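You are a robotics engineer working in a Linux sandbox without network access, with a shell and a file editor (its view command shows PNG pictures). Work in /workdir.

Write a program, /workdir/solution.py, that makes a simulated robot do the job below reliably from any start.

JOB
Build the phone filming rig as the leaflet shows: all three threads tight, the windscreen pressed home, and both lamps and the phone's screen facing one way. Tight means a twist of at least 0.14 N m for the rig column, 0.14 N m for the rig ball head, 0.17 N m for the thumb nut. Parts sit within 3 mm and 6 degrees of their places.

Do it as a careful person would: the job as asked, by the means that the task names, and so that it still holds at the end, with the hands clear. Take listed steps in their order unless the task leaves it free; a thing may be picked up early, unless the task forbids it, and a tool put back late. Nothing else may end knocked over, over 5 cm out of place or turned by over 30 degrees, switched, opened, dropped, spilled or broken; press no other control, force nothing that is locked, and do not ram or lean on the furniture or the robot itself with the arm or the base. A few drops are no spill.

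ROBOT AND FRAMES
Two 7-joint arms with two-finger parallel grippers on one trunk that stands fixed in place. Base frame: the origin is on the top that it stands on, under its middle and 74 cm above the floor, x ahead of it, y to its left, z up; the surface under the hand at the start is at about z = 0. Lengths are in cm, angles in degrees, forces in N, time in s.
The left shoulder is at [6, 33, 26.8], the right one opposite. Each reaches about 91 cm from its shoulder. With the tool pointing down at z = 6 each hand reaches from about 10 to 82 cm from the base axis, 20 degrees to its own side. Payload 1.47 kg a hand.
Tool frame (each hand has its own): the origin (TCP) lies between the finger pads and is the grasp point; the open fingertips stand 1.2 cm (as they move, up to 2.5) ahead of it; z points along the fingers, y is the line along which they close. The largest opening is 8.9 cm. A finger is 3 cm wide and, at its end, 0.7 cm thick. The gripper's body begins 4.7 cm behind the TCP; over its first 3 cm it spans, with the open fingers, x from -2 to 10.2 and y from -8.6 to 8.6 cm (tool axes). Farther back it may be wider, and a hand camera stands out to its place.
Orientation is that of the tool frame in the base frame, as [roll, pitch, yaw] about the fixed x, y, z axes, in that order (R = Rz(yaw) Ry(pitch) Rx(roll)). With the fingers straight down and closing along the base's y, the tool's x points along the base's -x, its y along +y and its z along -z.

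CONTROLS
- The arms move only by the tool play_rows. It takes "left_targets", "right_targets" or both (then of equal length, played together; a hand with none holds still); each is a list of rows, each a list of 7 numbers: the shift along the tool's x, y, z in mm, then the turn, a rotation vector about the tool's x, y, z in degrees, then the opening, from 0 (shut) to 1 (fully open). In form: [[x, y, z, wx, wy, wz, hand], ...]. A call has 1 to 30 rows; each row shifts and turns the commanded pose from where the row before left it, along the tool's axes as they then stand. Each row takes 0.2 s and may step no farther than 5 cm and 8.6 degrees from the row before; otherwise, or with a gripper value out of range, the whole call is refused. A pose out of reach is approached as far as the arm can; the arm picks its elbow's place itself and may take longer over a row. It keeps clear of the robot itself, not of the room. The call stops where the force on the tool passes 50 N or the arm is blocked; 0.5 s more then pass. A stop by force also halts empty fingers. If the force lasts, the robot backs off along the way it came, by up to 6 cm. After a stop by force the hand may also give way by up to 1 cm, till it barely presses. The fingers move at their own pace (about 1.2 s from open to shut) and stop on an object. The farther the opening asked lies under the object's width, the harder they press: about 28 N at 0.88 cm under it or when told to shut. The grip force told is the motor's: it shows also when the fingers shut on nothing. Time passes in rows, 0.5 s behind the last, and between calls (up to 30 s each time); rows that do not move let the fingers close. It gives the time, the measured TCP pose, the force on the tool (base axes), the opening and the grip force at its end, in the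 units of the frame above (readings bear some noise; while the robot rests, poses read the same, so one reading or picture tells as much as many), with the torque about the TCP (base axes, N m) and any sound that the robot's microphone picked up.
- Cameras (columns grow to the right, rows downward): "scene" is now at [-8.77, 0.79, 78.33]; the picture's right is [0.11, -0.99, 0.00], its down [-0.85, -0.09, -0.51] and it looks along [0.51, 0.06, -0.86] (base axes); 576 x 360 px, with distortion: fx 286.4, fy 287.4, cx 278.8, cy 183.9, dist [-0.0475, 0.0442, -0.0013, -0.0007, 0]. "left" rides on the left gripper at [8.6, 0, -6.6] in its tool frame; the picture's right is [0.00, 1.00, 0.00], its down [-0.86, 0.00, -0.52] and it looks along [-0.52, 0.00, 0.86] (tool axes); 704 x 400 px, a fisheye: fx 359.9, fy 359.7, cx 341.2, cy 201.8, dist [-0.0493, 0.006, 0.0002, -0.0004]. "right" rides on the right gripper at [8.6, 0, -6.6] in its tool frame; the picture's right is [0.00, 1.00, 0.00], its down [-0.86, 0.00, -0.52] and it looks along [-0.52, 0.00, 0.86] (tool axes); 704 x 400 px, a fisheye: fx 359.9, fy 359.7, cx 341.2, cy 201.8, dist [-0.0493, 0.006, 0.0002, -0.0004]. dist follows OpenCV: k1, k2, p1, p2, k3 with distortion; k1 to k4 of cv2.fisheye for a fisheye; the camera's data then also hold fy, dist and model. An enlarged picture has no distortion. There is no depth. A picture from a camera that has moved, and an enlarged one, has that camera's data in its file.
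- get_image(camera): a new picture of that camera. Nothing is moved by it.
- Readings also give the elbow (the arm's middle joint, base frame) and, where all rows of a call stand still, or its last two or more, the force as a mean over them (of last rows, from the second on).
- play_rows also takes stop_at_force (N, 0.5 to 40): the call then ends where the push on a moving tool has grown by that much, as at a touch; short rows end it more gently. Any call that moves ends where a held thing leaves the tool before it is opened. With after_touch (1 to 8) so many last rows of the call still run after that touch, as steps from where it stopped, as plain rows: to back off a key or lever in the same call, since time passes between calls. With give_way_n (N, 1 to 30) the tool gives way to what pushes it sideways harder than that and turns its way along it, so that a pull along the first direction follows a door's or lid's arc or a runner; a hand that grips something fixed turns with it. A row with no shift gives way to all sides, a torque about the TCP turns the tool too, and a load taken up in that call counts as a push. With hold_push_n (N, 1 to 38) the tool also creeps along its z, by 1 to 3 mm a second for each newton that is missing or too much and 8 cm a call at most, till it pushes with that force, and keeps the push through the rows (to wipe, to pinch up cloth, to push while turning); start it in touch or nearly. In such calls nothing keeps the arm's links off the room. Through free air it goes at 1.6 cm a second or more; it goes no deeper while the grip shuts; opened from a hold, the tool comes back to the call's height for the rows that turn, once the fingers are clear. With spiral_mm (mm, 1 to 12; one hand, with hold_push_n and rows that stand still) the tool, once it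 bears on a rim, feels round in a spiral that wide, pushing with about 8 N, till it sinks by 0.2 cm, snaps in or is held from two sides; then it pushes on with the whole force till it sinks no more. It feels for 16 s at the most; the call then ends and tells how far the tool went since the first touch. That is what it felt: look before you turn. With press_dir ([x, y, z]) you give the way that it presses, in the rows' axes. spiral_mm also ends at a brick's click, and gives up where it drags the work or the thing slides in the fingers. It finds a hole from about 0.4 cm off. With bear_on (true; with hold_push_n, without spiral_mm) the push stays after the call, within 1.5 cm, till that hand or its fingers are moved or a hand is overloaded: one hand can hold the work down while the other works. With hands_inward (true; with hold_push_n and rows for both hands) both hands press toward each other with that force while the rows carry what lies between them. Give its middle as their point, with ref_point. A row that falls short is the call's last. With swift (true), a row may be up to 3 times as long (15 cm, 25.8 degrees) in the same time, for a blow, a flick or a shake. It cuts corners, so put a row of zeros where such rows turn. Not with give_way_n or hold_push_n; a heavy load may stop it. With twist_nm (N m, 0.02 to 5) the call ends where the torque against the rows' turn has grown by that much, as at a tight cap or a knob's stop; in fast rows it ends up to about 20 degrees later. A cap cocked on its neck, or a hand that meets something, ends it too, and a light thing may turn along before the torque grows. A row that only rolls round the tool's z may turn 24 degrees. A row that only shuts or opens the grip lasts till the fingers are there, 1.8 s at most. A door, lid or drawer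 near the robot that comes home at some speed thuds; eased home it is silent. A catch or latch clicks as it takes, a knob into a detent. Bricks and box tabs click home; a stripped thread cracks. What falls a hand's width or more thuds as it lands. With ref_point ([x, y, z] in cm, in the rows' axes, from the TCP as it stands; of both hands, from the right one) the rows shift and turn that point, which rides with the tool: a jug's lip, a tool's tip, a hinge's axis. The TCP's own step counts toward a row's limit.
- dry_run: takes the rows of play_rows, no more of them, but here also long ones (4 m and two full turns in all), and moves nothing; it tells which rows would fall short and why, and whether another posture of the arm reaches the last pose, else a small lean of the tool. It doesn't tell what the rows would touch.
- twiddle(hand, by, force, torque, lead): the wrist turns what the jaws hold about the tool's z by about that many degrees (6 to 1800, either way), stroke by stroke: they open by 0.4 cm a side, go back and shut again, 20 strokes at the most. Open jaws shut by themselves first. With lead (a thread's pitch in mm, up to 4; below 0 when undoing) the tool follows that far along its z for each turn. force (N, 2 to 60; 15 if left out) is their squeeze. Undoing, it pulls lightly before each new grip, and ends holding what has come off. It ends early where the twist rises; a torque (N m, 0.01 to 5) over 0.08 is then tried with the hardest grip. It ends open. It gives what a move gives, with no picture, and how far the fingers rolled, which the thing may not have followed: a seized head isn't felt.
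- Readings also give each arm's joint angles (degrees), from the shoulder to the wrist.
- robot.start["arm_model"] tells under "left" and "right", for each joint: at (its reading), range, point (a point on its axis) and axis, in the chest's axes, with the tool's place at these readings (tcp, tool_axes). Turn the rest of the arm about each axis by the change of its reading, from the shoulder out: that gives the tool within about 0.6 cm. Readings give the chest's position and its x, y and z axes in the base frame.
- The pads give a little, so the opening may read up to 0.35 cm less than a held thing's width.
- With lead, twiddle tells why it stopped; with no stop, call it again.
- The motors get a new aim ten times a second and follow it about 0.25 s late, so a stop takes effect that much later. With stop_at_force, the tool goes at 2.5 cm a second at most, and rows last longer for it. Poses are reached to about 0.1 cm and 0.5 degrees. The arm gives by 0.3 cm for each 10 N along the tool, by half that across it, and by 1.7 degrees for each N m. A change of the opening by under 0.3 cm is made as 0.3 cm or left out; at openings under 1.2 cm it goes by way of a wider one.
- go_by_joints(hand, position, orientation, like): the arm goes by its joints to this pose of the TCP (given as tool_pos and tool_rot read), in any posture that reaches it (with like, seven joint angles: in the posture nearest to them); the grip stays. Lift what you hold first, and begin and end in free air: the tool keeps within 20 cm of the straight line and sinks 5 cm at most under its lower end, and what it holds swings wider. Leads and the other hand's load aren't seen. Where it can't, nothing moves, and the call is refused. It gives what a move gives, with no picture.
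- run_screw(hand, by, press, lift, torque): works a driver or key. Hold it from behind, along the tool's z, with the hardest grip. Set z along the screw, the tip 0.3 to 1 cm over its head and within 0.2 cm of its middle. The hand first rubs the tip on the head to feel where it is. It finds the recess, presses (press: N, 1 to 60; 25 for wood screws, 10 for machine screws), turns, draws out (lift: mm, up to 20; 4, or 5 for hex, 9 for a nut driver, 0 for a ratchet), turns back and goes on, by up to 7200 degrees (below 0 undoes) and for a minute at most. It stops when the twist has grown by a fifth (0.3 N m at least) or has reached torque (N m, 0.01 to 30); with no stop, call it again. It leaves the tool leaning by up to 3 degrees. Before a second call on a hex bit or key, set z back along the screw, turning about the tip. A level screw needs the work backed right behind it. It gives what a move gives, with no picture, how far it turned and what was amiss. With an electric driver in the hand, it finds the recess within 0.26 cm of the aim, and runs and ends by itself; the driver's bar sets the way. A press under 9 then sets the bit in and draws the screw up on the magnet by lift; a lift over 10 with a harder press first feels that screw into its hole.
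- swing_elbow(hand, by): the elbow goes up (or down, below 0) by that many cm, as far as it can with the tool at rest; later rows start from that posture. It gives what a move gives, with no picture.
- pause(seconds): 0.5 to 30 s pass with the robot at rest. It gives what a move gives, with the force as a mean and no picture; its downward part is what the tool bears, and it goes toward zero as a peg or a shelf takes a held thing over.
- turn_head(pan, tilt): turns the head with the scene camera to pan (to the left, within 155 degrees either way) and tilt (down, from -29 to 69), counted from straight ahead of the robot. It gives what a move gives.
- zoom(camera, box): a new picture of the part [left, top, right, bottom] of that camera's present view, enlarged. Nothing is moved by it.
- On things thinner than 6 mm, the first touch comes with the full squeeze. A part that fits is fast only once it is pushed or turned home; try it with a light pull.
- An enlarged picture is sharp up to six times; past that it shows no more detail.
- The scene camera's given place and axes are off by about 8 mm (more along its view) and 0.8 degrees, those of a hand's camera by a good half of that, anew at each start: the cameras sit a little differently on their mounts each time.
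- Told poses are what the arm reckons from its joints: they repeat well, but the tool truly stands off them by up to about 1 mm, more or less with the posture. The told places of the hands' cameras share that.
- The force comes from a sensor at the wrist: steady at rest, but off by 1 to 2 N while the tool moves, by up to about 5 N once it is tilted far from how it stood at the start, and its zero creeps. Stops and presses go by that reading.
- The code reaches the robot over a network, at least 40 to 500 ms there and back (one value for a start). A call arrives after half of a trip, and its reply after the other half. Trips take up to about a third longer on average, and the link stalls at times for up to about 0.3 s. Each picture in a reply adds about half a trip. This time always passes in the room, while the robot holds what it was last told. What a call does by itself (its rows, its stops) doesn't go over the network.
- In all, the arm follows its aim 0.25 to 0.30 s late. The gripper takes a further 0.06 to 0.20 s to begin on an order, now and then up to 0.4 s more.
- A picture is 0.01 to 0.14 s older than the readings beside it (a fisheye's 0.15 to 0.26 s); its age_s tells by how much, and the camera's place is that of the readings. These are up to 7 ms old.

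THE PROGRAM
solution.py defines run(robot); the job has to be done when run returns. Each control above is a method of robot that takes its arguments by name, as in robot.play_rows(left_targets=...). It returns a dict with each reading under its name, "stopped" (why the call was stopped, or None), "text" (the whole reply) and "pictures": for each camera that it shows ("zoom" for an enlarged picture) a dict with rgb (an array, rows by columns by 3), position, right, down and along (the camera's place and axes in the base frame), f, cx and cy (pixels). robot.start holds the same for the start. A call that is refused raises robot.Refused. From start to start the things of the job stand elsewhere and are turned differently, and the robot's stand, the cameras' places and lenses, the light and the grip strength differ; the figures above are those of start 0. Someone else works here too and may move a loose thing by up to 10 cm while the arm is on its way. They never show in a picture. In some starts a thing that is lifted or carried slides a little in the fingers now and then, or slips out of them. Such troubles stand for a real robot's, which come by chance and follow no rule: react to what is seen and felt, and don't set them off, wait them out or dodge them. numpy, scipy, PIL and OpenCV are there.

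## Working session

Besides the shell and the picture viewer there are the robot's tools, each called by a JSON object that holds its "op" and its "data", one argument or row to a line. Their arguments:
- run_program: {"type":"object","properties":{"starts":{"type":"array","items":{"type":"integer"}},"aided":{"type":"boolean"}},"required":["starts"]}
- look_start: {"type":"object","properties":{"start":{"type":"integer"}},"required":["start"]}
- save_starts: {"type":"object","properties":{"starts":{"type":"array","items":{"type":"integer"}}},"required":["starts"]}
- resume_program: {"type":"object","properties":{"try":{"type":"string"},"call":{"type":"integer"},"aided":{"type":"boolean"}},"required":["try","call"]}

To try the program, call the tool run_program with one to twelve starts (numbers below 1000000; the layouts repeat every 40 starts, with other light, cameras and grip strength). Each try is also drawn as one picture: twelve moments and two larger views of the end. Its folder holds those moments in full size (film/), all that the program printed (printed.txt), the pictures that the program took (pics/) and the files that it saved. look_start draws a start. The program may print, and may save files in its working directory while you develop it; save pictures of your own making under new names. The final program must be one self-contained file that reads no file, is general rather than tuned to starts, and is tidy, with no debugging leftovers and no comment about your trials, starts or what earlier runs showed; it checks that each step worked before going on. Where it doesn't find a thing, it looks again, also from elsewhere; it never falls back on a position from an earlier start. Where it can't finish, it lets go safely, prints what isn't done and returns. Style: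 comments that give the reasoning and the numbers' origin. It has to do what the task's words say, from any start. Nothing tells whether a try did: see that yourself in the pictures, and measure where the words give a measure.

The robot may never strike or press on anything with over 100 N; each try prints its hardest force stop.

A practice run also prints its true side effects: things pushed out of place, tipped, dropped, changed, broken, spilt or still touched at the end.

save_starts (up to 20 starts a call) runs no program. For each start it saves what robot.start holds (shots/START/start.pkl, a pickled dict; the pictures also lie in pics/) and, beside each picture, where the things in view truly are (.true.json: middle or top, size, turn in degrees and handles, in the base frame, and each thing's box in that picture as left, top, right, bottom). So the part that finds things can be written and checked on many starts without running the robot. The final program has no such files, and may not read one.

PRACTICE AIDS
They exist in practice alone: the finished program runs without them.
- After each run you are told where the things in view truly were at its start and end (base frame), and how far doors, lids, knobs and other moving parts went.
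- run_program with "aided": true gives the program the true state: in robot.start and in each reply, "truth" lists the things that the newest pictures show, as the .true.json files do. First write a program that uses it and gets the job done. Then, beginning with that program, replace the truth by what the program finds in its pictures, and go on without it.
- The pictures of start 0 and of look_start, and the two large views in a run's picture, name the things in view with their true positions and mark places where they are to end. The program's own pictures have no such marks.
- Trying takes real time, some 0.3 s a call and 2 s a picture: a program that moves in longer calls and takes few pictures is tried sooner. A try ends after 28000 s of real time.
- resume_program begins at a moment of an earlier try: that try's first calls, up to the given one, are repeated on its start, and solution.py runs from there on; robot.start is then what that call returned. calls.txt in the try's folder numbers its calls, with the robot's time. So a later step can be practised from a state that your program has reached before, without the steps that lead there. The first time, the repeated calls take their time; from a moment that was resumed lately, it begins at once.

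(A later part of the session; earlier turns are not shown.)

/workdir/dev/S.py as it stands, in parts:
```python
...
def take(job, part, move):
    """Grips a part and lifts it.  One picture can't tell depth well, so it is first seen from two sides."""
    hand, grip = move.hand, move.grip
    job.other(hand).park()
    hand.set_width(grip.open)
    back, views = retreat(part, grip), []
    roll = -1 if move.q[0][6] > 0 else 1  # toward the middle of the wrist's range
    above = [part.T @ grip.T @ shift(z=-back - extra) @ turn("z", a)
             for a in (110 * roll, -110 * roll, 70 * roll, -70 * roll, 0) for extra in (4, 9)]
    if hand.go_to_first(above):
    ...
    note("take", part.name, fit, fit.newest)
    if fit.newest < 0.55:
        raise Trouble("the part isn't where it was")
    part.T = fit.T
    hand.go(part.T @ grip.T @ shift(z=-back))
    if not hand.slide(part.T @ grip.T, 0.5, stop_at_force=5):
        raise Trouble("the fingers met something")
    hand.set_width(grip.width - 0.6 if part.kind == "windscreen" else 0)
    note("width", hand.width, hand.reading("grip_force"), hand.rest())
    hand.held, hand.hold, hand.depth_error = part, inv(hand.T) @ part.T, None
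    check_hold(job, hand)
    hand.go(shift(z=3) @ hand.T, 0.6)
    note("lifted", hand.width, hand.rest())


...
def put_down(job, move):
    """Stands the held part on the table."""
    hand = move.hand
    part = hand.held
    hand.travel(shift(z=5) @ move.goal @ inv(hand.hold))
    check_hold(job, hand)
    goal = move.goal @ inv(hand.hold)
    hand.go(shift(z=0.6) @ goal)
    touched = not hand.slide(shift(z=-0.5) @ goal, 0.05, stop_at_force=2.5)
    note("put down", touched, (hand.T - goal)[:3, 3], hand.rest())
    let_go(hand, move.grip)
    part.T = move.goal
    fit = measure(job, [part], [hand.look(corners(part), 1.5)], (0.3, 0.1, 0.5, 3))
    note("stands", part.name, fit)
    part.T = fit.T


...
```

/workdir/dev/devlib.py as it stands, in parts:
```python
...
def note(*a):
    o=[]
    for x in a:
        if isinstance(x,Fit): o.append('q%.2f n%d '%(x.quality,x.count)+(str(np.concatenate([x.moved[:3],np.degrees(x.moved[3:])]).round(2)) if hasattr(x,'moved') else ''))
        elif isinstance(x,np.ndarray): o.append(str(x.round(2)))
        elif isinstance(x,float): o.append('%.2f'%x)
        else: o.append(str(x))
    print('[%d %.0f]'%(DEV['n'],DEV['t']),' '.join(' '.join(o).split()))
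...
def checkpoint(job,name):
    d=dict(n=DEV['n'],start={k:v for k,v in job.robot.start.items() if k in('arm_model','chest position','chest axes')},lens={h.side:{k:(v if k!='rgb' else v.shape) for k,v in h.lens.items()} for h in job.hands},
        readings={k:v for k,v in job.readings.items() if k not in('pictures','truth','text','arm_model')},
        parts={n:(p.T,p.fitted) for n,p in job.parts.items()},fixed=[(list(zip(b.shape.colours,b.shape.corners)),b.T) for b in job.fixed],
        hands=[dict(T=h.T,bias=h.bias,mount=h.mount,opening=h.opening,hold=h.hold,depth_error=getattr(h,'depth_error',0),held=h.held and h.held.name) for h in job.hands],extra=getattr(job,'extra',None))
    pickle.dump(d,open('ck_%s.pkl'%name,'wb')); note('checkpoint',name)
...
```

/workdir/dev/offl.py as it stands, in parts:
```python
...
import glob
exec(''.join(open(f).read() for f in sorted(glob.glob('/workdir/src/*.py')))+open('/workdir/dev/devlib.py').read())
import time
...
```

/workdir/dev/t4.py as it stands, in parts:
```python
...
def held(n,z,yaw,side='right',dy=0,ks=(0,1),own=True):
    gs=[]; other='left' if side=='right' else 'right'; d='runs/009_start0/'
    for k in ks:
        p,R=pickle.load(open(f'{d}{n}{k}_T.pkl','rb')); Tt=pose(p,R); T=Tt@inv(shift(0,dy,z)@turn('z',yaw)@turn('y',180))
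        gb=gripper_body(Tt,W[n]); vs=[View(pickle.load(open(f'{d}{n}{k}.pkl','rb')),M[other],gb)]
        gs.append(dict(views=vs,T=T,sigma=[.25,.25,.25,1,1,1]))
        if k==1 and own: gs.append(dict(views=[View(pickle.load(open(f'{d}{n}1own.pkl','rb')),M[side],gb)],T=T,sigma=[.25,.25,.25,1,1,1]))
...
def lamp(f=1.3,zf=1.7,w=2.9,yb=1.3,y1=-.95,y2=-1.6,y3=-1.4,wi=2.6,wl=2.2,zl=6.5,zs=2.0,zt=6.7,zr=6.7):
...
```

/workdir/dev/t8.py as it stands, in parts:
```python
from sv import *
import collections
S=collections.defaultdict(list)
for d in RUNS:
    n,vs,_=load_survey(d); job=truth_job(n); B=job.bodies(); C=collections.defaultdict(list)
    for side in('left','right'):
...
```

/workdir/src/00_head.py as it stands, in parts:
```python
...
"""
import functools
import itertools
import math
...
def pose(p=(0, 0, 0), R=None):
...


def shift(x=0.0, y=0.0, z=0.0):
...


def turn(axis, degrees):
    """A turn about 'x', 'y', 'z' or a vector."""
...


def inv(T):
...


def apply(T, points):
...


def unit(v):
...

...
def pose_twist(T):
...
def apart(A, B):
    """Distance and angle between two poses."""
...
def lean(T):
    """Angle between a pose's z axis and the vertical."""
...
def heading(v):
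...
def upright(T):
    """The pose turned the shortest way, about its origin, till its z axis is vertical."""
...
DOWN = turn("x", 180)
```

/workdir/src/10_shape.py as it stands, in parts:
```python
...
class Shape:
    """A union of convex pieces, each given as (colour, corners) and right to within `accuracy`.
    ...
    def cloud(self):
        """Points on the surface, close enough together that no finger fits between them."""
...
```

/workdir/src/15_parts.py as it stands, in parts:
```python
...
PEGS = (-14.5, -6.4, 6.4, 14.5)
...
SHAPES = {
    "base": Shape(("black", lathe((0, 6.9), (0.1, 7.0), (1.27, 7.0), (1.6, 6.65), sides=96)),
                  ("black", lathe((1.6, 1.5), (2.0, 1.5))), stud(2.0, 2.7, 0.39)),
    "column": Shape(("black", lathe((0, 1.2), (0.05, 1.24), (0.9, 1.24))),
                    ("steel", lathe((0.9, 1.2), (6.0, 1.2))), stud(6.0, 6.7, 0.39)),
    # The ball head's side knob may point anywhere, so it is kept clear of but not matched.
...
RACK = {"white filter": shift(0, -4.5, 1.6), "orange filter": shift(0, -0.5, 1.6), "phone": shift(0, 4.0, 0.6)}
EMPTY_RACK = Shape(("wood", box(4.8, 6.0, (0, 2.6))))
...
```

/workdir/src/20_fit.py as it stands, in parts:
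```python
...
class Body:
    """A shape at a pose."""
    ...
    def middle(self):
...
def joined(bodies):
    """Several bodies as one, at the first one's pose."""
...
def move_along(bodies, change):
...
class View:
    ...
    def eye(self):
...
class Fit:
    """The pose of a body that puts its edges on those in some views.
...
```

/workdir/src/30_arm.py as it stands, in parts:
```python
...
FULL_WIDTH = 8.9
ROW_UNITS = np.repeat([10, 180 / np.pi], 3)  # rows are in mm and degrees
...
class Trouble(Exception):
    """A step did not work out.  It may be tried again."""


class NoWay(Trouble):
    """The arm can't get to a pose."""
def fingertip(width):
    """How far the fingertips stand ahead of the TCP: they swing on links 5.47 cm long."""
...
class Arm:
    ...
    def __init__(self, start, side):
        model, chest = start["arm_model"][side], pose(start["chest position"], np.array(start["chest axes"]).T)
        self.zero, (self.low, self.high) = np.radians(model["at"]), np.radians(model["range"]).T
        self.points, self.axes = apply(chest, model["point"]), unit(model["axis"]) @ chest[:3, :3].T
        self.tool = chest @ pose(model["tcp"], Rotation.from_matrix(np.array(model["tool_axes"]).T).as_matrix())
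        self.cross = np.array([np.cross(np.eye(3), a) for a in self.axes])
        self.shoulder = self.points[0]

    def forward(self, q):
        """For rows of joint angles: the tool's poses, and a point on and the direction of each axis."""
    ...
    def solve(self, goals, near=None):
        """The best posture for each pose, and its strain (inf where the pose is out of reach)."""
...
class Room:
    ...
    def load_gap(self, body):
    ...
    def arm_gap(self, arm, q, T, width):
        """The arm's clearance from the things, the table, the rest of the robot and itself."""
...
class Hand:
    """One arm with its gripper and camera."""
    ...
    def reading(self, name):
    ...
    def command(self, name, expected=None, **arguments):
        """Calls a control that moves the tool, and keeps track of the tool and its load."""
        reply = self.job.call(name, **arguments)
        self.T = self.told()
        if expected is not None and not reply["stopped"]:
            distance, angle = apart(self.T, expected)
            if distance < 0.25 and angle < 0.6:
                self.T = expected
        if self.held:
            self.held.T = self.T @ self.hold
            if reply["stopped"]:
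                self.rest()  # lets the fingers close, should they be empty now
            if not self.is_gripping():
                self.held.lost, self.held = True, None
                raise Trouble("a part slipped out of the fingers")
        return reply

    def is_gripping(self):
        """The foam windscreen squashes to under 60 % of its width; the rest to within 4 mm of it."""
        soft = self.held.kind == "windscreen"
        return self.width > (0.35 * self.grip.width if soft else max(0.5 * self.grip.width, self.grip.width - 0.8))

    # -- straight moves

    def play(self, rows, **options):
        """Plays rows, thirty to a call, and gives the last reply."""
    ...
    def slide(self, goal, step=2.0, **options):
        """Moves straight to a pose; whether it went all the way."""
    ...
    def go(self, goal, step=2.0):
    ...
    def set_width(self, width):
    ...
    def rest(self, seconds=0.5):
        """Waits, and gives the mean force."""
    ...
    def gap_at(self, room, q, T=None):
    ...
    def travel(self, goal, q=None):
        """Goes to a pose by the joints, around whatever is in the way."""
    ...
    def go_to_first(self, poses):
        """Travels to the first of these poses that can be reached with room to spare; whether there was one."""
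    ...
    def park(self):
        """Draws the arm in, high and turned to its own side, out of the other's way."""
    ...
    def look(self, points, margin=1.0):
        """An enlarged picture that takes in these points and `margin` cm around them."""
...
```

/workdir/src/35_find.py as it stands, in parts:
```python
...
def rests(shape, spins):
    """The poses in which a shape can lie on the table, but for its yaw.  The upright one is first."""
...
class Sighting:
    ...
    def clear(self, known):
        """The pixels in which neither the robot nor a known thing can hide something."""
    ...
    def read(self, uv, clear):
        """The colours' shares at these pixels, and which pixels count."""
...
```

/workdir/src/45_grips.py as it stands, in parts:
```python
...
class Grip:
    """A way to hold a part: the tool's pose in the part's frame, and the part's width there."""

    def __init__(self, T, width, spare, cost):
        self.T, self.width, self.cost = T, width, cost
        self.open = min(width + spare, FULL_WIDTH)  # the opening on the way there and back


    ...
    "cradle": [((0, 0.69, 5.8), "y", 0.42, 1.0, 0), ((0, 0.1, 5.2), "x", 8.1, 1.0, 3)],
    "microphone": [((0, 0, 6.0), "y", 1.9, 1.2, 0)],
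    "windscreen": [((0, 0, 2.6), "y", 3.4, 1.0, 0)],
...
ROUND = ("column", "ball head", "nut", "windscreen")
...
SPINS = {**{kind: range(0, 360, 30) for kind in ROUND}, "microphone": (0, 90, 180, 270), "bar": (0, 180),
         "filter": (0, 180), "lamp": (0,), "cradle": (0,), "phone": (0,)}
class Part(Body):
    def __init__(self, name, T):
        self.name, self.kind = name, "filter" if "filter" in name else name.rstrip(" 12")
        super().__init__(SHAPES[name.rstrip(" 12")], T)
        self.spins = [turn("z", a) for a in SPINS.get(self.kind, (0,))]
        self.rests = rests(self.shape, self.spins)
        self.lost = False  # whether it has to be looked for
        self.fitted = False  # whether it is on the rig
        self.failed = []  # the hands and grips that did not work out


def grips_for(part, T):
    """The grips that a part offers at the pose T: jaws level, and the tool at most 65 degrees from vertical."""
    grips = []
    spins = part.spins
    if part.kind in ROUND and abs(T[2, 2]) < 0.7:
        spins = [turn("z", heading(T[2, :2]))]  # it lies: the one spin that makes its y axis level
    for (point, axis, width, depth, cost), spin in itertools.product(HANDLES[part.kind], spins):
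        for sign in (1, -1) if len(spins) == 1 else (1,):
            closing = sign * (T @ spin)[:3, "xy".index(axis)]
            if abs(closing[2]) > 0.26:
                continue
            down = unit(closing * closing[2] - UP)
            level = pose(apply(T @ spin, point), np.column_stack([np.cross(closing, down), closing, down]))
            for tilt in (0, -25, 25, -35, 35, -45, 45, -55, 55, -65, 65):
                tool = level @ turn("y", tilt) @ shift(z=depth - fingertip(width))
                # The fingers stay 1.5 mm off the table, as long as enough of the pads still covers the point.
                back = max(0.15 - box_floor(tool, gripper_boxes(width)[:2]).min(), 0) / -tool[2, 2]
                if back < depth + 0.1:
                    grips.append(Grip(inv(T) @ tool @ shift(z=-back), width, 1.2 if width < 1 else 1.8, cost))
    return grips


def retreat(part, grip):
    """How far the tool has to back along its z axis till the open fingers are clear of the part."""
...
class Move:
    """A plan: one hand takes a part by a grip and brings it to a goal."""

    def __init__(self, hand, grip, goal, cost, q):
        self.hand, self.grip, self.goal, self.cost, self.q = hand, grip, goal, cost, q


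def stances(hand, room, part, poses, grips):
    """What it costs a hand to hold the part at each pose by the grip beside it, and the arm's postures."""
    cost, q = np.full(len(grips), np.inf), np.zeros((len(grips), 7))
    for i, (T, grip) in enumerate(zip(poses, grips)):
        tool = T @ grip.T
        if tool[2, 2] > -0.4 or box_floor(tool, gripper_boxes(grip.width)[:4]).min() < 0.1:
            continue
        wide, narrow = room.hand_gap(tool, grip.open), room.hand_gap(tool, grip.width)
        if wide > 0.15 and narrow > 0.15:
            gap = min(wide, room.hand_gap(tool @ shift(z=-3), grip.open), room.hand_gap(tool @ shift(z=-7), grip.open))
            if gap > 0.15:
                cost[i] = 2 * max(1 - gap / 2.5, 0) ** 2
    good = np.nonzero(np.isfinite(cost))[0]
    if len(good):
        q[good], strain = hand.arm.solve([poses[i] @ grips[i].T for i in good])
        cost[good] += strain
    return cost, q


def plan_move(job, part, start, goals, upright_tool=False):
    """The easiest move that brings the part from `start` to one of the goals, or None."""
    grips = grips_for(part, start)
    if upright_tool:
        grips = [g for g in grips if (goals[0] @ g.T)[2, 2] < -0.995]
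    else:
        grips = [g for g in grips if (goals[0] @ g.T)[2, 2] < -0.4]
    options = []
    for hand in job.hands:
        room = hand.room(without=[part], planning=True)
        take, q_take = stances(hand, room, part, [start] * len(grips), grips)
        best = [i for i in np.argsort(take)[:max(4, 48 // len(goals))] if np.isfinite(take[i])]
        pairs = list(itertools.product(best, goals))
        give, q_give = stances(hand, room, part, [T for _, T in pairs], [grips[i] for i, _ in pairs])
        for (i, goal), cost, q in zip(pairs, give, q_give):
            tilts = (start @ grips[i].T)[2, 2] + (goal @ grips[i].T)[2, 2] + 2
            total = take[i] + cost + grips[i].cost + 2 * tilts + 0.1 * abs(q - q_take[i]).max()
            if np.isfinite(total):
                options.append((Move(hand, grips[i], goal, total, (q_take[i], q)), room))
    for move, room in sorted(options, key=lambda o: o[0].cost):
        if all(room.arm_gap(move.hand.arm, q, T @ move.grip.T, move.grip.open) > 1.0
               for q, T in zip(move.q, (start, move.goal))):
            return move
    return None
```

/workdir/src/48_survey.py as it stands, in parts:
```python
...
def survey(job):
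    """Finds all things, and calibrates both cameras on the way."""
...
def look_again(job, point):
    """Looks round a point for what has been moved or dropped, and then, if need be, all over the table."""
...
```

```bash
cd /workdir && cp -r src dev/src_bak1 && python3 - <<'EOF'
import re
def sub(f,a,b,n=1):
    s=open(f).read(); assert s.count(a)>=1,(f,a); open(f,'w').write(s.replace(a,b) if n==0 else s.replace(a,b,n))
sub('src/00_head.py','import functools\n','import collections\nimport contextlib\nimport functools\n')
sub('src/30_arm.py','''    """A step did not work out.  It may be tried again."""

''','''    """A step did not work out.  It may be tried again, after a look round the point `where`."""

    def __init__(self, what, where=None):
        super().__init__(what)
        self.where = where

''')
sub('src/30_arm.py','''                self.held.lost, self.held = True, None
                raise Trouble("a part slipped out of the fingers")''','''                part, self.held = self.held, None
                part.lost = True
                raise Trouble(f"the {part.name} slipped out of the fingers", part.middle())''')
sub('src/45_grips.py','''    def __init__(self, name, T):
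        self.name, self.kind = name, "filter" if "filter" in name else name.rstrip(" 12")
        super().__init__(SHAPES[name.rstrip(" 12")], T)
        self.spins = [turn("z", a) for a in SPINS.get(self.kind, (0,))]
        self.rests = rests(self.shape, self.spins)
        self.lost = False  # whether it has to be looked for
        self.fitted = False  # whether it is on the rig
        self.failed = []  # the hands and grips that did not work out
''','''    def __init__(self, name):
        self.name, self.kind = name, "filter" if "filter" in name else name.rstrip(" 12")
        super().__init__(SHAPES[name.rstrip(" 12")], np.eye(4))
        self.spins = [turn("z", a) for a in SPINS.get(self.kind, (0,))]
        self.rests = rests(self.shape, self.spins)
        self.lost = True  # whether it has to be looked for
        self.on = None  # the part of the rig that carries it
        self.failed = []  # the moves that did not work out

    def stack(self):
        """The parts from the bottom up to this one."""
        return (self.on.stack() if self.on else []) + [self]

    @property
    def fitted(self):
        return self.stack()[0].kind == "base"
''')
sub('src/45_grips.py','''    def __init__(self, hand, grip, goal, cost, q):
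        self.hand, self.grip, self.goal, self.cost, self.q = hand, grip, goal, cost, q
''','''    def __init__(self, part, hand, grip, goal, cost, q):
        self.part, self.hand, self.grip, self.goal, self.cost, self.q = part, hand, grip, goal, cost, q
''')
s=open('src/45_grips.py').read()
s=s[:s.index('def plan_move')]+'''def plan_move(job, part, goals, upright_tool=False):
    """The easiest move that brings the part to one of the goals, which differ only in yaw; or None."""
    grips = [g for g in grips_for(part, part.T) if (goals[0] @ g.T)[2, 2] < (-0.995 if upright_tool else -0.4)]
    options = []
    for hand in job.hands:
        room = hand.room(without=[part], planning=True)
        take, q_take = stances(hand, room, [part.T] * len(grips), grips)
        for i, grip in enumerate(grips):  # what has failed is tried again only when little else is left
            take[i] += 1.5 * sum(m.hand is hand and apart(m.grip.T, grip.T)[1] < 20 for m in part.failed)
        best = [i for i in np.argsort(take)[:max(8, 72 // len(goals))] if np.isfinite(take[i])]
        pairs = list(itertools.product(best, goals))
        give, q_give = stances(hand, room, [T for _, T in pairs], [grips[i] for i, _ in pairs])
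        for (i, goal), cost, q in zip(pairs, give, q_give):
            tilts = (part.T @ grips[i].T)[2, 2] + (goal @ grips[i].T)[2, 2] + 2
            total = take[i] + cost + grips[i].cost + 2 * tilts + 0.1 * abs(q - q_take[i]).max()
            if np.isfinite(total):
                options.append((Move(part, hand, grips[i], goal, total, (q_take[i], q)), room))
    for move, room in sorted(options, key=lambda o: o[0].cost):
        if all(room.arm_gap(move.hand.arm, q, T @ move.grip.T, move.grip.open) > 1.0
               for q, T in zip(move.q, (part.T, move.goal))):
            return move
    return None
'''
s=s.replace('def stances(hand, room, part, poses, grips):','def stances(hand, room, poses, grips):').replace('hold the part at each pose','hold a part at each pose')
open('src/45_grips.py','w').write(s)
EOF
cat > src/50_plan.py <<'EOF'


# ---------------------------------------------------------------- the order of work

# The leaflet's steps: a part, the part that takes it, its seat there, and how far above that seat
# the two first meet.  Seen from the front, the white lamp and the phone are on the left.
Step = collections.namedtuple("Step", "part on seat entry")
STEPS = (
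    Step("column", "base", shift(z=2.0), 0.76),
    Step("ball head", "column", shift(z=6.0), 0.76),
    Step("bar", "ball head", shift(z=6.15), 1.75),
    Step("nut", "ball head", shift(z=7.35), 0.59),
    *[Step(name, "bar", shift(x, 0, 1.2), 1.2) for name, x in zip(("lamp 1", "cradle", "microphone", "lamp 2"), PEGS)],
    Step("windscreen", "microphone", shift(z=4.5), 3.1),
    Step("white filter", "lamp 1", shift(0, -1.2, 2.0), 4.7),
    Step("phone", "cradle", shift(z=2.2), 4.8),
    Step("orange filter", "lamp 2", shift(0, -1.2, 2.0), 4.7),
)


def place_of(job, step):
    """Where a step's part belongs.  The bar may point any way, and sets the way for the rest."""
    T = job.parts[step.on].T @ step.seat
    return shift(*T[:3, 3]) @ turn("z", job.bar_yaw) if step.part == "bar" else T


@contextlib.contextmanager
def imagined(poses):
    """Lets a plan be made as if some parts were at these poses."""
    real = {part: part.T for part in poses}
    try:
        for part, T in poses.items():
            part.T = T
        yield
    finally:
        for part, T in real.items():
            part.T = T


def rig_before(job, last=None):
    """The poses that the parts still to be fitted before a step will have by then."""
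    poses = {}
    for step in itertools.takewhile(lambda s: s is not last, STEPS):
        if not job.parts[step.part].fitted:
            with imagined(poses):
                place = place_of(job, step)
            poses[job.parts[step.part]] = place
    return poses


def plan_step(job, step, upright_tool=True):
    """The move that will fit a step's part when its turn has come, or None."""
    part = job.parts[step.part]
    with imagined(rig_before(job, step)):
        return plan_move(job, part, [upright(place_of(job, step)) @ spin for spin in part.spins], upright_tool)


def choose_bar_yaw(job):
    """The rig is to face as the leaflet does, unless the hands could then not bring the rack's things to it."""
    lamps = [job.parts[name] for name in ("lamp 1", "lamp 2")]
    for swing in (0, 25, -25, 50, -50, 90, 0):
        job.bar_yaw = heading(job.fixed[0].T[:3, 0]) + swing
        if all(plan_step(job, step) for step in STEPS if step.part in RACK):
            break
    if not any(lamp.lost for lamp in lamps):  # each lamp goes to the nearer end
        lamps[0].T, lamps[1].T = sorted((lamp.T for lamp in lamps), key=lambda T: T[:, 3] @ turn("z", job.bar_yaw)[:, 0])


def free_spots(job, part, count=12):
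    """Spots on the table with room for a hand all round, also when the rig is finished; the best first."""
    things = [b for b in job.bodies() if b is not part] + [Body(p.shape, T) for p, T in rig_before(job).items()]
    cells = ((np.concatenate([b.cloud() for b in things])[:, :2] - GRID[0, 0]) / CELL).round().astype(int)
    free = job.table.astype(np.uint8)
    free[tuple(cells[((cells >= 0) & (cells < free.shape)).all(1)].T)] = 0
    clearance = cv2.distanceTransform(free, cv2.DIST_L2, 5) * CELL
    # An arm works best from 30 to 55 cm off its shoulder, and 12 cm of room suit any grip.
    reach = np.min([abs(np.linalg.norm(GRID - hand.arm.shoulder[:2], axis=2) - 42) for hand in job.hands], 0)
    cost = (0.3 * np.maximum(12 - clearance, 0) + 0.15 * np.maximum(reach - 12, 0) + 0.15 * np.maximum(20 - GRID[..., 0], 0)
            + 0.02 * sum(np.linalg.norm(GRID - body.middle()[:2], axis=2) for body in (part, job.parts["base"])))
    cost[clearance < 5.5] = np.inf
    for _ in range(count):
        spot = GRID[np.unravel_index(cost.argmin(), cost.shape)]
        if np.isfinite(cost.min()):
            yield shift(*spot)
        cost[np.linalg.norm(GRID - spot, axis=2) < 9] = np.inf


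def plan_shift(job, part, then):
    """A move that stands the part on a free spot, such that `then` finds a plan afterwards; or None."""
    room, found = job.hands[0].room(without=[part], planning=True), []
    for spot in free_spots(job, part):
        goals = [T for T in (spot @ turn("z", a) for a in range(0, 360, 30)) if room.load_gap(Body(part.shape, T)) > 2]
        move = plan_move(job, part, goals) if goals else None
        if move:
            with imagined({part: move.goal}):
                after = then()
            if after:
                found.append((move.cost + after.cost + 0.2 * len(found), move))
                if found[-1][0] < 4 or len(found) == 4:  # easy enough, or the best of a few
                    break
    return min(found, key=lambda f: f[0])[1] if found else None


def plan_preparation(job, step):
    """The next move that is needed before the step's part can be fitted from straight above, or None.

    A part that lies, or that the rig will overhang, is stood on a free spot.  If a neighbour leaves
    no room for the fingers, that one is moved first.
    """
    part = job.parts[step.part]
    if part.name in RACK or part.lost or plan_step(job, step):
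        return None

    def shift_part():
        return plan_shift(job, part, lambda: plan_step(job, step))

    move = shift_part()
    loose = [p for p in job.parts.values() if not (p.fitted or p.lost or p is part or p.name in RACK)]
    for other in sorted(loose, key=lambda p: np.linalg.norm(p.middle() - part.middle()))[:3]:
        if not move:
            with imagined({other: shift(z=-100)}):
                helps = plan_step(job, step) or shift_part()
            move = helps and plan_shift(job, other, lambda: plan_step(job, step) or shift_part())
    return move
EOF
cat > src/60_handle.py <<'EOF'


# ---------------------------------------------------------------- taking, carrying and letting go

def corners(*bodies):
    return np.concatenate([apply(b.T, b.shape.all_corners) for b in bodies])


def measure(job, parts, views, sigma):
    """Fits parts that rest together.  `sigma`: along the table, upward, in lean and in yaw."""
    along, up, tilt, yaw = sigma
    body = joined(parts) if len(parts) > 1 else parts[0]
    others = [b for b in job.bodies() if b not in parts and all(b is not hand.held for hand in job.hands)]
    fit = Fit(views, body, others, pose(body.middle()), [along, along, up, tilt, tilt, yaw])
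    note("measure", parts[-1].name, len(views), fit, fit.newest)
    return fit


def locate(job, parts, views, sigma, least):
    """Corrects the pose of these parts and of all that they carry, if the newest view confirms them."""
    fit = measure(job, parts, views, sigma)
    if fit.newest < least:
        raise Trouble(f"the {parts[-1].name} isn't where it was", parts[-1].middle())
    move_along([p for p in job.parts.values() if parts[0] in p.stack()], fit.T @ inv(parts[0].T))


def look_from_the_side(hand, part, tool):
    """A view of a part from over a pose of the tool, with the wrist rolled aside; in a list, empty if there is none."""
    roll = -hand.arm.roll_sense * np.sign(hand.arm.solve([tool], hand.q)[0][0, 6] or 1)  # toward the middle of its range
    poses = [tool @ shift(z=-extra) @ turn("z", a * roll) for a in (110, -110, 70, -70, 0) for extra in (4, 9)]
    return [hand.look(corners(part), 2)] if hand.go_to_first(poses) else []


def take(job, move):
    """Grips a part and lifts it.  One picture can't tell depth well, so it is first seen from two sides."""
    part, hand, grip = move.part, move.hand, move.grip
    job.other(hand).park()
    hand.set_width(grip.open)
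    before = grip.T @ shift(z=-retreat(part, grip))
    views = look_from_the_side(hand, part, part.T @ before)
    if views:
        locate(job, [part], views, (0.6, 0.1, 1, 4), 0.55)
    hand.travel(part.T @ before)
    views.append(hand.look(corners(part), 1.5))
    locate(job, [part], views, (0.2, 0.15, 0.5, 1.5) if len(views) > 1 else (0.6, 0.1, 1, 4), 0.6)
    hand.go(part.T @ before)
    if not hand.slide(part.T @ grip.T, 0.5, stop_at_force=5):
        raise Trouble(f"the fingers met something at the {part.name}", part.middle())
    hand.set_width(0)
    note("width", hand.width, hand.reading("grip_force"), hand.force)
    if not grip.holds(hand.width):
        hand.set_width(grip.open)
        raise Trouble(f"the fingers missed the {part.name}", part.middle())
    hand.held, hand.grip, hand.origin = part, grip, part.T
    hand.hold, hand.depth_error = inv(hand.T) @ part.T, None
    check_hold(job, hand)
    if not hand.slide(shift(z=3) @ hand.T, 0.4, stop_at_force=12):  # the heaviest part weighs 2.2 N
        raise Trouble(f"the {part.name} is caught on something", part.middle())


def check_hold(job, hand):
    """Measures how the part sits in the fingers, in which it may have slid or tipped.

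    The first picture is taken while the part's place is still known from two sides.  What that
    picture gets wrong in depth is taken out of the later ones.
    """
    part = hand.held
    view = hand.look(corners(part), 1.5)
    body = Body(part.shape, part.T)
    if hand.grip.soft:  # the foam is squashed between the jaws
        squash = inv(hand.hold) @ np.diag([1, min(hand.width / hand.grip.width, 1), 1, 1]) @ hand.hold
        body.shape = Shape(*[(colour, apply(squash, c)) for colour, c in zip(part.shape.colours, part.shape.corners)])
    pads, others = hand.T @ shift(z=fingertip(hand.width) - 1), [b for b in job.bodies() if b is not part]
    fit = Fit([view], body, others, pads, [0.2, 0.15, 0.25, 0.7, 1.5, 1.0])
    if fit.quality < 0.85:
        loose = Fit([view], body, others, pads, [0.5, 0.1, 0.6, 0.7, 8, 1.0])
        fit = loose if loose.quality > fit.quality + 0.05 else fit
    note("hold", part.name, fit, hand.depth_error, hand.width)
    if fit.quality < 0.5:
        raise Trouble(f"the {part.name} can't be made out in the fingers", part.middle())
    sight = unit(part.middle() - view.eye)
    if hand.depth_error is None:
        hand.depth_error = (apply(fit.T, part.shape.middle) - part.middle()) @ sight
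    part.T = shift(*(-hand.depth_error * sight)) @ fit.T
    hand.hold = inv(hand.T) @ part.T


def open_hand(hand):
    hand.held = None
    hand.set_width(hand.grip.open)


def draw_back(hand, part):
    hand.go(hand.T @ shift(z=-retreat(part, hand.grip) - 1), 1.0)


def check_rest(job, hand, part):
    """Checks that a part that has been let go is at its pose, to 3 mm and 4 degrees."""
    def is_off(fit):
        return (fit.quality < 0.55 or np.linalg.norm(apply(fit.T, part.shape.middle) - part.middle()) > 0.3
                or apart(fit.T, part.T)[1] > 4)

    views = [hand.look(corners(part), 2)]
    if is_off(measure(job, [part], views, (0.2, 0.2, 1, 2))):
        views += look_from_the_side(hand, part, hand.T)
        fit = measure(job, [part], views, (0.4, 0.4, 4, 4))
        if is_off(fit):
            part.T, part.lost = fit.T, fit.quality < 0.55
            raise Trouble(f"the {part.name} doesn't sit as it should", part.middle())


def put_down(job, hand, goal):
    """Sets the held part on the table."""
    part = hand.held
    hand.travel(shift(z=5) @ goal @ inv(hand.hold))
    check_hold(job, hand)
    tool = goal @ inv(hand.hold)
    if not hand.slide(shift(z=0.6) @ tool, 0.5, stop_at_force=5):
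        raise Trouble("something is in the way on the table", goal[:3, 3])
    hand.slide(shift(z=-0.5) @ tool, 0.05, stop_at_force=2.5)
    note("put down", (hand.T - tool)[:3, 3], hand.force)
    open_hand(hand)
    part.T = goal
    draw_back(hand, part)
    locate(job, [part], [hand.look(corners(part), 1.5)], (0.3, 0.1, 0.5, 3), 0.55)


def line_up(job, step, move):
    """Brings the held part over its seat, both being measured with the same camera; gives its goal."""
    hand, receiver = move.hand, job.parts[step.on]
    # The screwed stand is one piece, and its wide foot tells best where its axis is.
    receivers = receiver.stack() if receiver.kind in ROUND + ("base",) else [receiver]
    spin, above, views = inv(upright(place_of(job, step))) @ move.goal, shift(z=step.entry + 0.8), []
    spin = turn("z", heading(spin[:3, 0]))
    for side in (1, -1):  # the held part hides what is right under it
        tool = above @ place_of(job, step) @ spin @ inv(hand.hold)
        if hand.go_to_first([tool @ shift(-4, side * y, -z) for y in (7, 4) for z in (2, 5, 8, 11)]):
            views.append(hand.look(corners(*receivers), 1.5))
            views[-1].gripper = joined([views[-1].gripper, move.part])
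    if not views:
        raise NoWay(f"the {receiver.name} can't be looked at")
    sigma = {"bar": (0.25, 0.15, 0.2, 2.5), "lamp": (0.25, 0.15, 0.4, 2), "cradle": (0.25, 0.15, 0.4, 2),
             "microphone": (0.25, 0.15, 0.4, 2)}.get(receiver.kind, (0.3, 0.15, 0.02, 0.01))
    locate(job, receivers, views, sigma, 0.5)
    goal = place_of(job, step) @ spin
    hand.travel(shift(z=1) @ above @ goal @ inv(hand.hold))
    check_hold(job, hand)
    return goal
EOF
cat > src/65_mount.py <<'EOF'


# ---------------------------------------------------------------- fitting parts to the rig

GIVE = np.array([0.015, 0.015, 0.04])  # cm for each newton: the arm's give, and along the tool the pads' too
# Where to try next when a part bears on a rim.  The chamfers catch it from about 1 mm off.
PECKS = [shift(), *[shift(*turn("z", a)[:2, 0] * r) for r, first in ((0.13, 90), (0.26, 45)) for a in first + np.array([0, 180, 90, 270])]]
# Pitch in mm, and the twist in N m that the job asks for.
THREADS = {"column": (1.5, 0.14), "ball head": (1.5, 0.14), "nut": (1.25, 0.17)}
EXTRA_TWIST = 0.06  # the wrist's reading is good to about 0.02 N m


def height_over(hand, goal):
    return (hand.T @ hand.hold)[2, 3] - goal[2, 3]


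def touch_down(hand, goal, entry):
    """Lowers the held part, giving way to the side; gives the height over the goal at which it came to bear."""
    free = hand.rest()

    def sink(to, step):
        drop = height_over(hand, goal) - to
        return drop <= 0 or hand.slide(shift(z=-drop) @ hand.T, step, stop_at_force=3)

    for _ in range(6):
        # The arm stops a quarter of a second late, so it creeps wherever a touch is likely.
        if sink(entry + 0.3, 0.2) and sink(entry - 0.5, 0.04) and sink(0.4, 0.12) and sink(-0.6, 0.04):
            break
        note("stop", height_over(hand, goal), hand.force - free)
        if height_over(hand, goal) < 0.25:
            break
        hand.go(shift(z=-0.12) @ hand.T)
        push = hand.rest() - free
        note("bears", height_over(hand, goal), push, hand.reading("wrist_torque"))
        if np.hypot(*push[:2]) > 0.7:
            hand.go(shift(*(push[:2] * GIVE[:2] + unit(push[:2]) * 0.02), 0.05) @ hand.T)
        elif push[2] > 2:
            break
    return height_over(hand, goal)


def feel_back_wall(hand, goal):
    """The cradle's back wall stands 8 mm higher than its sides.  Lays the phone's lower edge against it."""
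    front = goal @ shift(y=-0.25) @ inv(hand.hold)
    hand.go(shift(z=5.2) @ front)
    if hand.slide(shift(z=4.4) @ front, 0.06, stop_at_force=3):
        free, back = hand.rest(), goal[:3, 1]
        for _ in range(8):
            hand.go(shift(*0.07 * back) @ hand.T)
            push = (free - hand.rest()) @ back
            note("wall", (inv(goal) @ hand.T @ hand.hold)[:3, 3], push, hand.reading("wrist_torque"))
            if push > 0.7:
                break


def lower_in(job, hand, goal, entry, deep_enough=0.25, feel=None):
    """Sinks the held part into its seat.  Where it bears too high, it is lifted and tried a little to the side."""
    for peck in PECKS:
        hand.go(shift(z=entry + 0.5) @ goal @ peck @ inv(hand.hold))
        if feel:
            feel(hand, goal @ peck)
        height = touch_down(hand, goal, entry)
        note("down", hand.held.name, height)
        if -0.4 < height < deep_enough:
            return
        hand.go(shift(z=entry + 1 - height) @ hand.T, 0.5)
        check_hold(job, hand)
    raise Trouble(f"the {hand.held.name} doesn't go into its seat", goal[:3, 3])


def set_in(job, step, hand, goal):
    """For the bar, the feet on their pegs, the filters and the phone: all rest in place by their weight."""
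    part = hand.held
    if part.kind == "phone":
        lower_in(job, hand, goal, 4.0, feel=feel_back_wall)
    else:
        lower_in(job, hand, goal, step.entry)
    open_hand(hand)
    part.T = goal
    draw_back(hand, part)


def press_on(job, step, hand, goal):
    """Slips the windscreen over the microphone and presses it home with the shut fingers, till it snaps."""
    part = hand.held
    job.snapped = False
    lower_in(job, hand, goal, step.entry, step.entry - 1)
    hand.slide(goal @ inv(hand.hold), 0.1, stop_at_force=8)
    note("pushed", height_over(hand, goal), hand.force, job.snapped)
    open_hand(hand)
    draw_back(hand, part)
    hand.set_width(0)
    tip = goal @ shift(z=part.shape.all_corners[:, 2].max() + fingertip(0))
    home = pose(tip[:3, 3], hand.T[:3, :3])
    hand.go(shift(z=part.T[2, 3] - goal[2, 3] + 0.8) @ home, 0.5)
    for force in (12, 25, 38):  # such a fit takes up to 35 N, and the arm gives 1.5 cm under that
        hand.slide(shift(z=-2.5) @ home, 0.06, stop_at_force=force)
        note("pressed", force, hand.T[2, 3] - home[2, 3], hand.force, job.snapped)
        if job.snapped:
            break
    hand.go(shift(z=4) @ home, 0.5)
    part.T = goal
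    hand.set_width(hand.grip.open)


# -- threads

def wind_back(hand, to):
    """Rolls the tool till the wrist's last joint stands `to` degrees clockwise of its middle."""
    by = to - hand.arm.roll_sense * math.degrees(hand.q[6])
    n = int(abs(by) / 20) + 1
    hand.play([[0, 0, 0, 0, 0, by / n]] * n)


def turn_held(hand, degrees, **options):
    """Turns the held part clockwise about its own axis."""
    n = math.ceil(degrees / 7)
    axis = upright(hand.T @ hand.hold)
    row = pose_twist(inv(hand.T) @ axis @ turn("z", -degrees / n) @ inv(axis) @ hand.T) * ROW_UNITS
    hand.play([row] * n, **options)


def start_thread(job, hand, goal, entry):
    """Gives the held part most of a turn under a light push, and tries with a pull whether it has caught."""
    for peck in PECKS[:5]:
        wind_back(hand, -170)
        spin = turn("z", heading((inv(goal) @ hand.T @ hand.hold)[:3, 0]))
        tool = goal @ peck @ spin @ inv(hand.hold)
        hand.go(shift(z=entry + 0.4) @ tool, 0.5)
        free = hand.rest()
        if hand.slide(shift(z=entry - 0.7) @ tool, 0.04, stop_at_force=3):
            break
        note("touch", height_over(hand, goal), hand.force - free)
        for _ in range(4):
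            turn_held(hand, 80, hold_push_n=4)
            note("turn", height_over(hand, goal), hand.force - free, hand.reading("wrist_torque"), np.degrees(hand.q[6]))
        for _ in range(4):  # till the tool bears nothing, so that the part's axis is the thread's
            push = hand.rest() - free
            note("ease", push)
            if np.linalg.norm(push) < 1:
                break
            hand.go(shift(*push * GIVE) @ hand.T)
        hand.go(shift(z=0.3) @ hand.T, 0.1)
        pull = (free - hand.rest())[2]
        note("pull", pull)
        if pull > 2:
            hand.go(shift(z=-0.3) @ hand.T, 0.1)
            return
        hand.go(shift(z=1) @ hand.T, 0.5)
        check_hold(job, hand)
    raise Trouble(f"the {hand.held.name}'s thread doesn't catch", goal[:3, 3])


def tighten(hand, twist):
    """Turns in small steps with the hardest grip till the wrist feels this twist; gives the most that it felt.

    The jaws slip over the nut's lobes, so they may have to turn by a whole lobe, 45 degrees, to bite.
    """
    def felt():
        hand.rest()
        return hand.reading("wrist_torque")[2]

    hand.set_width(hand.grip.width + 1)
    wind_back(hand, min(hand.arm.roll_sense * math.degrees(hand.q[6]) - 20, 90))
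    zero, twists = (felt() + felt()) / 2, []
    hand.set_width(0)
    for _ in range(20):
        hand.play([[0, 0, 0, 0, 0, 3]])
        twists.append(felt() - zero)
        if min(twists[-2:]) > twist - 0.02 and twists[-1] >= twist:
            break
    note("twists", np.array(twists), hand.width, hand.reading("grip_force"), hand.force)
    return max(twists)


def screw_on(job, step, hand, goal):
    part = hand.held
    pitch, asked = THREADS[part.name]
    start_thread(job, hand, goal, step.entry)
    part.on, axis = job.parts[step.on], hand.T @ hand.hold
    open_hand(hand)
    hand.go(shift(*axis[:3, 3]) @ shift(z=hand.grip.T[2, 3]) @ turn("z", heading(hand.T[:3, 0])) @ DOWN, 0.3)
    wind_back(hand, -90)
    part.T = goal
    for _ in range(4):  # four to five turns bring it home, and a call makes about three
        reply = hand.command("twiddle", hand=hand.side, by=1800, force=15, lead=pitch, torque=asked + 0.04)
        hand.opening = hand.width / FULL_WIDTH
        note("twiddle", reply["text"].split("\n")[-3:], hand.T[2, 3] - goal[2, 3] - hand.grip.T[2, 3])
        if reply["stopped"]:
            break
    twist = 0
    for _ in range(3):
        if twist < asked + EXTRA_TWIST / 2:
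            twist = tighten(hand, asked + EXTRA_TWIST)
    open_hand(hand)
    draw_back(hand, part)
    if twist < asked:
        raise Trouble(f"the {part.name} doesn't get tight")


def find_bar_again(job, hand):
    """The bar turns along clockwise as the nut gets tight."""
    bar = job.parts["bar"]
    views, before = [hand.look(corners(job.parts["nut"]), 6)], bar.T
    for yaw in range(-8, -180, -14):
        bar.T = before @ turn("z", yaw)
        with contextlib.suppress(Trouble):
            return locate(job, [bar], views, (0.1, 0.1, 0.1, 6), 0.7)
    bar.T = before
EOF
cat > src/70_job.py <<'EOF'


# ---------------------------------------------------------------- the job

ATTEMPTS = 6  # for each step


class Job:
    """The robot and all that is known of the table."""

    def __init__(self, robot):
        self.robot, self.readings = robot, robot.start
        self.parts = {name: Part(name) for name in ["base"] + [step.part for step in STEPS]}
        self.fixed = []  # the leaflet, the rack and the partition
        self.table = None  # which points of the grid are on the table
        self.floor = 0  # the height under which things may stand that are not known yet
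        self.calibrated = False
        self.bar_yaw = 0
        self.snapped = False  # whether the microphone has heard a snap
        self.move = None  # the move that is under way
        self.done = []
        self.hands = [Hand(self, side) for side in ("left", "right")]

    def call(self, name, **arguments):
        reply = getattr(self.robot, name)(**arguments)
        if "left_tool_pos" in reply:
            self.readings = reply
        self.snapped |= any(line.startswith("heard") and "snap" in line for line in reply["text"].splitlines())
        return reply

    def other(self, hand):
        return self.hands[hand is self.hands[0]]

    def bodies(self):
        return [part for part in self.parts.values() if not part.lost] + self.fixed


def prepare(job, step):
    """Stands parts on free spots till nothing keeps the step's part from being fitted."""
    for _ in range(4):
        job.move = plan_preparation(job, step)
        if not job.move:
            return
        note("SHIFT", job.move.part.name, job.move.hand.side, job.move.cost, job.move.goal[:2, 3])
        take(job, job.move)
        put_down(job, job.move.hand, job.move.goal)


def fit_part(job, step):
    part = job.parts[step.part]
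    if part.lost:
        raise Trouble(f"the {part.name} can't be found", job.parts["base"].middle())
    # The bar will overhang some of the table, so what is in its way is moved before it goes on.
    for later in STEPS[STEPS.index(step):] if part.kind == "bar" else []:
        prepare(job, later)
    prepare(job, step)
    job.move = plan_step(job, step) or (part.name not in THREADS and plan_step(job, step, upright_tool=False))
    if not job.move:
        raise Trouble(f"no hand can bring the {part.name} to its place", part.middle())
    hand = job.move.hand
    note("FIT", part.name, hand.side, job.move.cost, job.move.grip.width, np.degrees(job.move.q).round())
    take(job, job.move)
    goal = line_up(job, step, job.move)
    fasten = screw_on if part.name in THREADS else press_on if part.kind == "windscreen" else set_in
    fasten(job, step, hand, goal)
    part.T = place_of(job, step)
    if part.kind == "nut":
        find_bar_again(job, hand)
    check_rest(job, hand, part)
    part.on = job.parts[step.on]


def free_hand(job, hand):
    """Puts back what the hand holds, and gets the fingers clear."""
    if hand.held:
        part = hand.held
        hand.slide(shift(z=3) @ hand.T, 0.5, stop_at_force=8)
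        if part.name in RACK and lean(hand.origin) < 10:
            depth = EMPTY_RACK.all_corners[:, 2].max() - hand.origin[2, 3]
            hand.travel(shift(z=depth + 2) @ hand.origin @ inv(hand.hold))
            check_hold(job, hand)
            lower_in(job, hand, hand.origin, depth)
            open_hand(hand)
            part.T = hand.origin
            draw_back(hand, part)
        else:
            put_down(job, hand, hand.origin)
    elif hand.gap_at(hand.room(), hand.q) < 2:
        hand.set_width(hand.width + 1)
        hand.slide(hand.T @ shift(z=-7), 0.7, stop_at_force=10)


def recover(job, trouble):
    """Frees the hands and looks at what has changed."""
    if job.move:
        job.move.part.failed.append(job.move)
    for _ in range(3):
        try:
            for hand in job.hands:
                free_hand(job, hand)
            if trouble.where is not None:
                look_again(job, trouble.where)
            return
        except Trouble as more:
            print(f"While recovering: {more}.")
            trouble.where = trouble.where if more.where is None else more.where


def carry_out(job, step):
    """Does one step, in several attempts if need be; whether it is done."""
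    for _ in range(ATTEMPTS):
        try:
            fit_part(job, step)
            return True
        except Trouble as trouble:
            print(f"Fitting the {step.part}: {trouble}.")
            recover(job, trouble)
            # A thread that has caught can't be taken off again by a mere lift.
            if job.parts[step.part].fitted or any(hand.held for hand in job.hands):
                break
    return False


def let_go_safely(hand):
    """Lowers whatever is still held till it bears, opens, and draws the arm in."""
    with contextlib.suppress(Trouble):
        if hand.held:
            hand.slide(shift(z=-corners(hand.held)[:, 2].min() - 1) @ hand.T, 0.2, stop_at_force=4)
            part = hand.held
            open_hand(hand)
            draw_back(hand, part)
        hand.park()


def build(job):
    for step in STEPS[len(job.done):]:
        checkpoint(job, step.part)
        if not carry_out(job, step):
            return
        job.done.append(step.part)


def run(robot):
    job = Job(robot)
    try:
        survey(job)
        choose_bar_yaw(job)
        build(job)
    except Trouble as trouble:
        print(f"Stopped: {trouble}.")
    for hand in job.hands:
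        let_go_safely(hand)
    left = [step.part for step in STEPS[len(job.done):]]
    print("Not done: " + ", ".join(left) + "." if left else "The rig is built.")
EOF
python3 - <<'EOF'
def sub(f,a,b):
    f='/workdir/src/'+f; s=open(f).read(); assert s.count(a)==1,(f,a,s.count(a)); open(f,'w').write(s.replace(a,b))
sub('30_arm.py','''        self.shoulder = self.points[0]
''','''        self.shoulder = self.points[0]
        self.roll_sense = np.sign(self.axes[6] @ self.tool[:3, 2])  # the last joint's, about the tool's z
''')
sub('30_arm.py','''            if not self.is_gripping():''','''            if not self.grip.holds(self.width):''')
sub('30_arm.py','''    def is_gripping(self):
        """The foam windscreen squashes to under 60 % of its width; the rest to within 4 mm of it."""
        soft = self.held.kind == "windscreen"
        return self.width > (0.35 * self.grip.width if soft else max(0.5 * self.grip.width, self.grip.width - 0.8))

''','')
sub('45_grips.py','''    def __init__(self, T, width, spare, cost):
        self.T, self.width, self.cost = T, width, cost
        self.open = min(width + spare, FULL_WIDTH)  # the opening on the way there and back
''','''    def __init__(self, T, width, cost, soft):
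        self.T, self.width, self.cost, self.soft = T, width, cost, soft
        self.open = min(width + (1.2 if width < 1 else 1.8), FULL_WIDTH)  # on the way there and back

    def holds(self, width):
        """Whether jaws that shut to this width have the part.  Foam squashes to about half."""
        least = 0.3 * self.width if self.soft else max(0.5 * self.width, self.width - 0.8)
        return least < width < self.width + 0.5
''')
sub('45_grips.py','''Grip(inv(T) @ tool @ shift(z=-back), width, 1.2 if width < 1 else 1.8, cost)''','''Grip(inv(T) @ tool @ shift(z=-back), width, cost, part.kind == "windscreen")''')
sub('70_job.py','STEPS[STEPS.index(step):] if part.kind','STEPS[len(job.done) + 1:] if part.kind')
EOF
```

```text
(no output)
```

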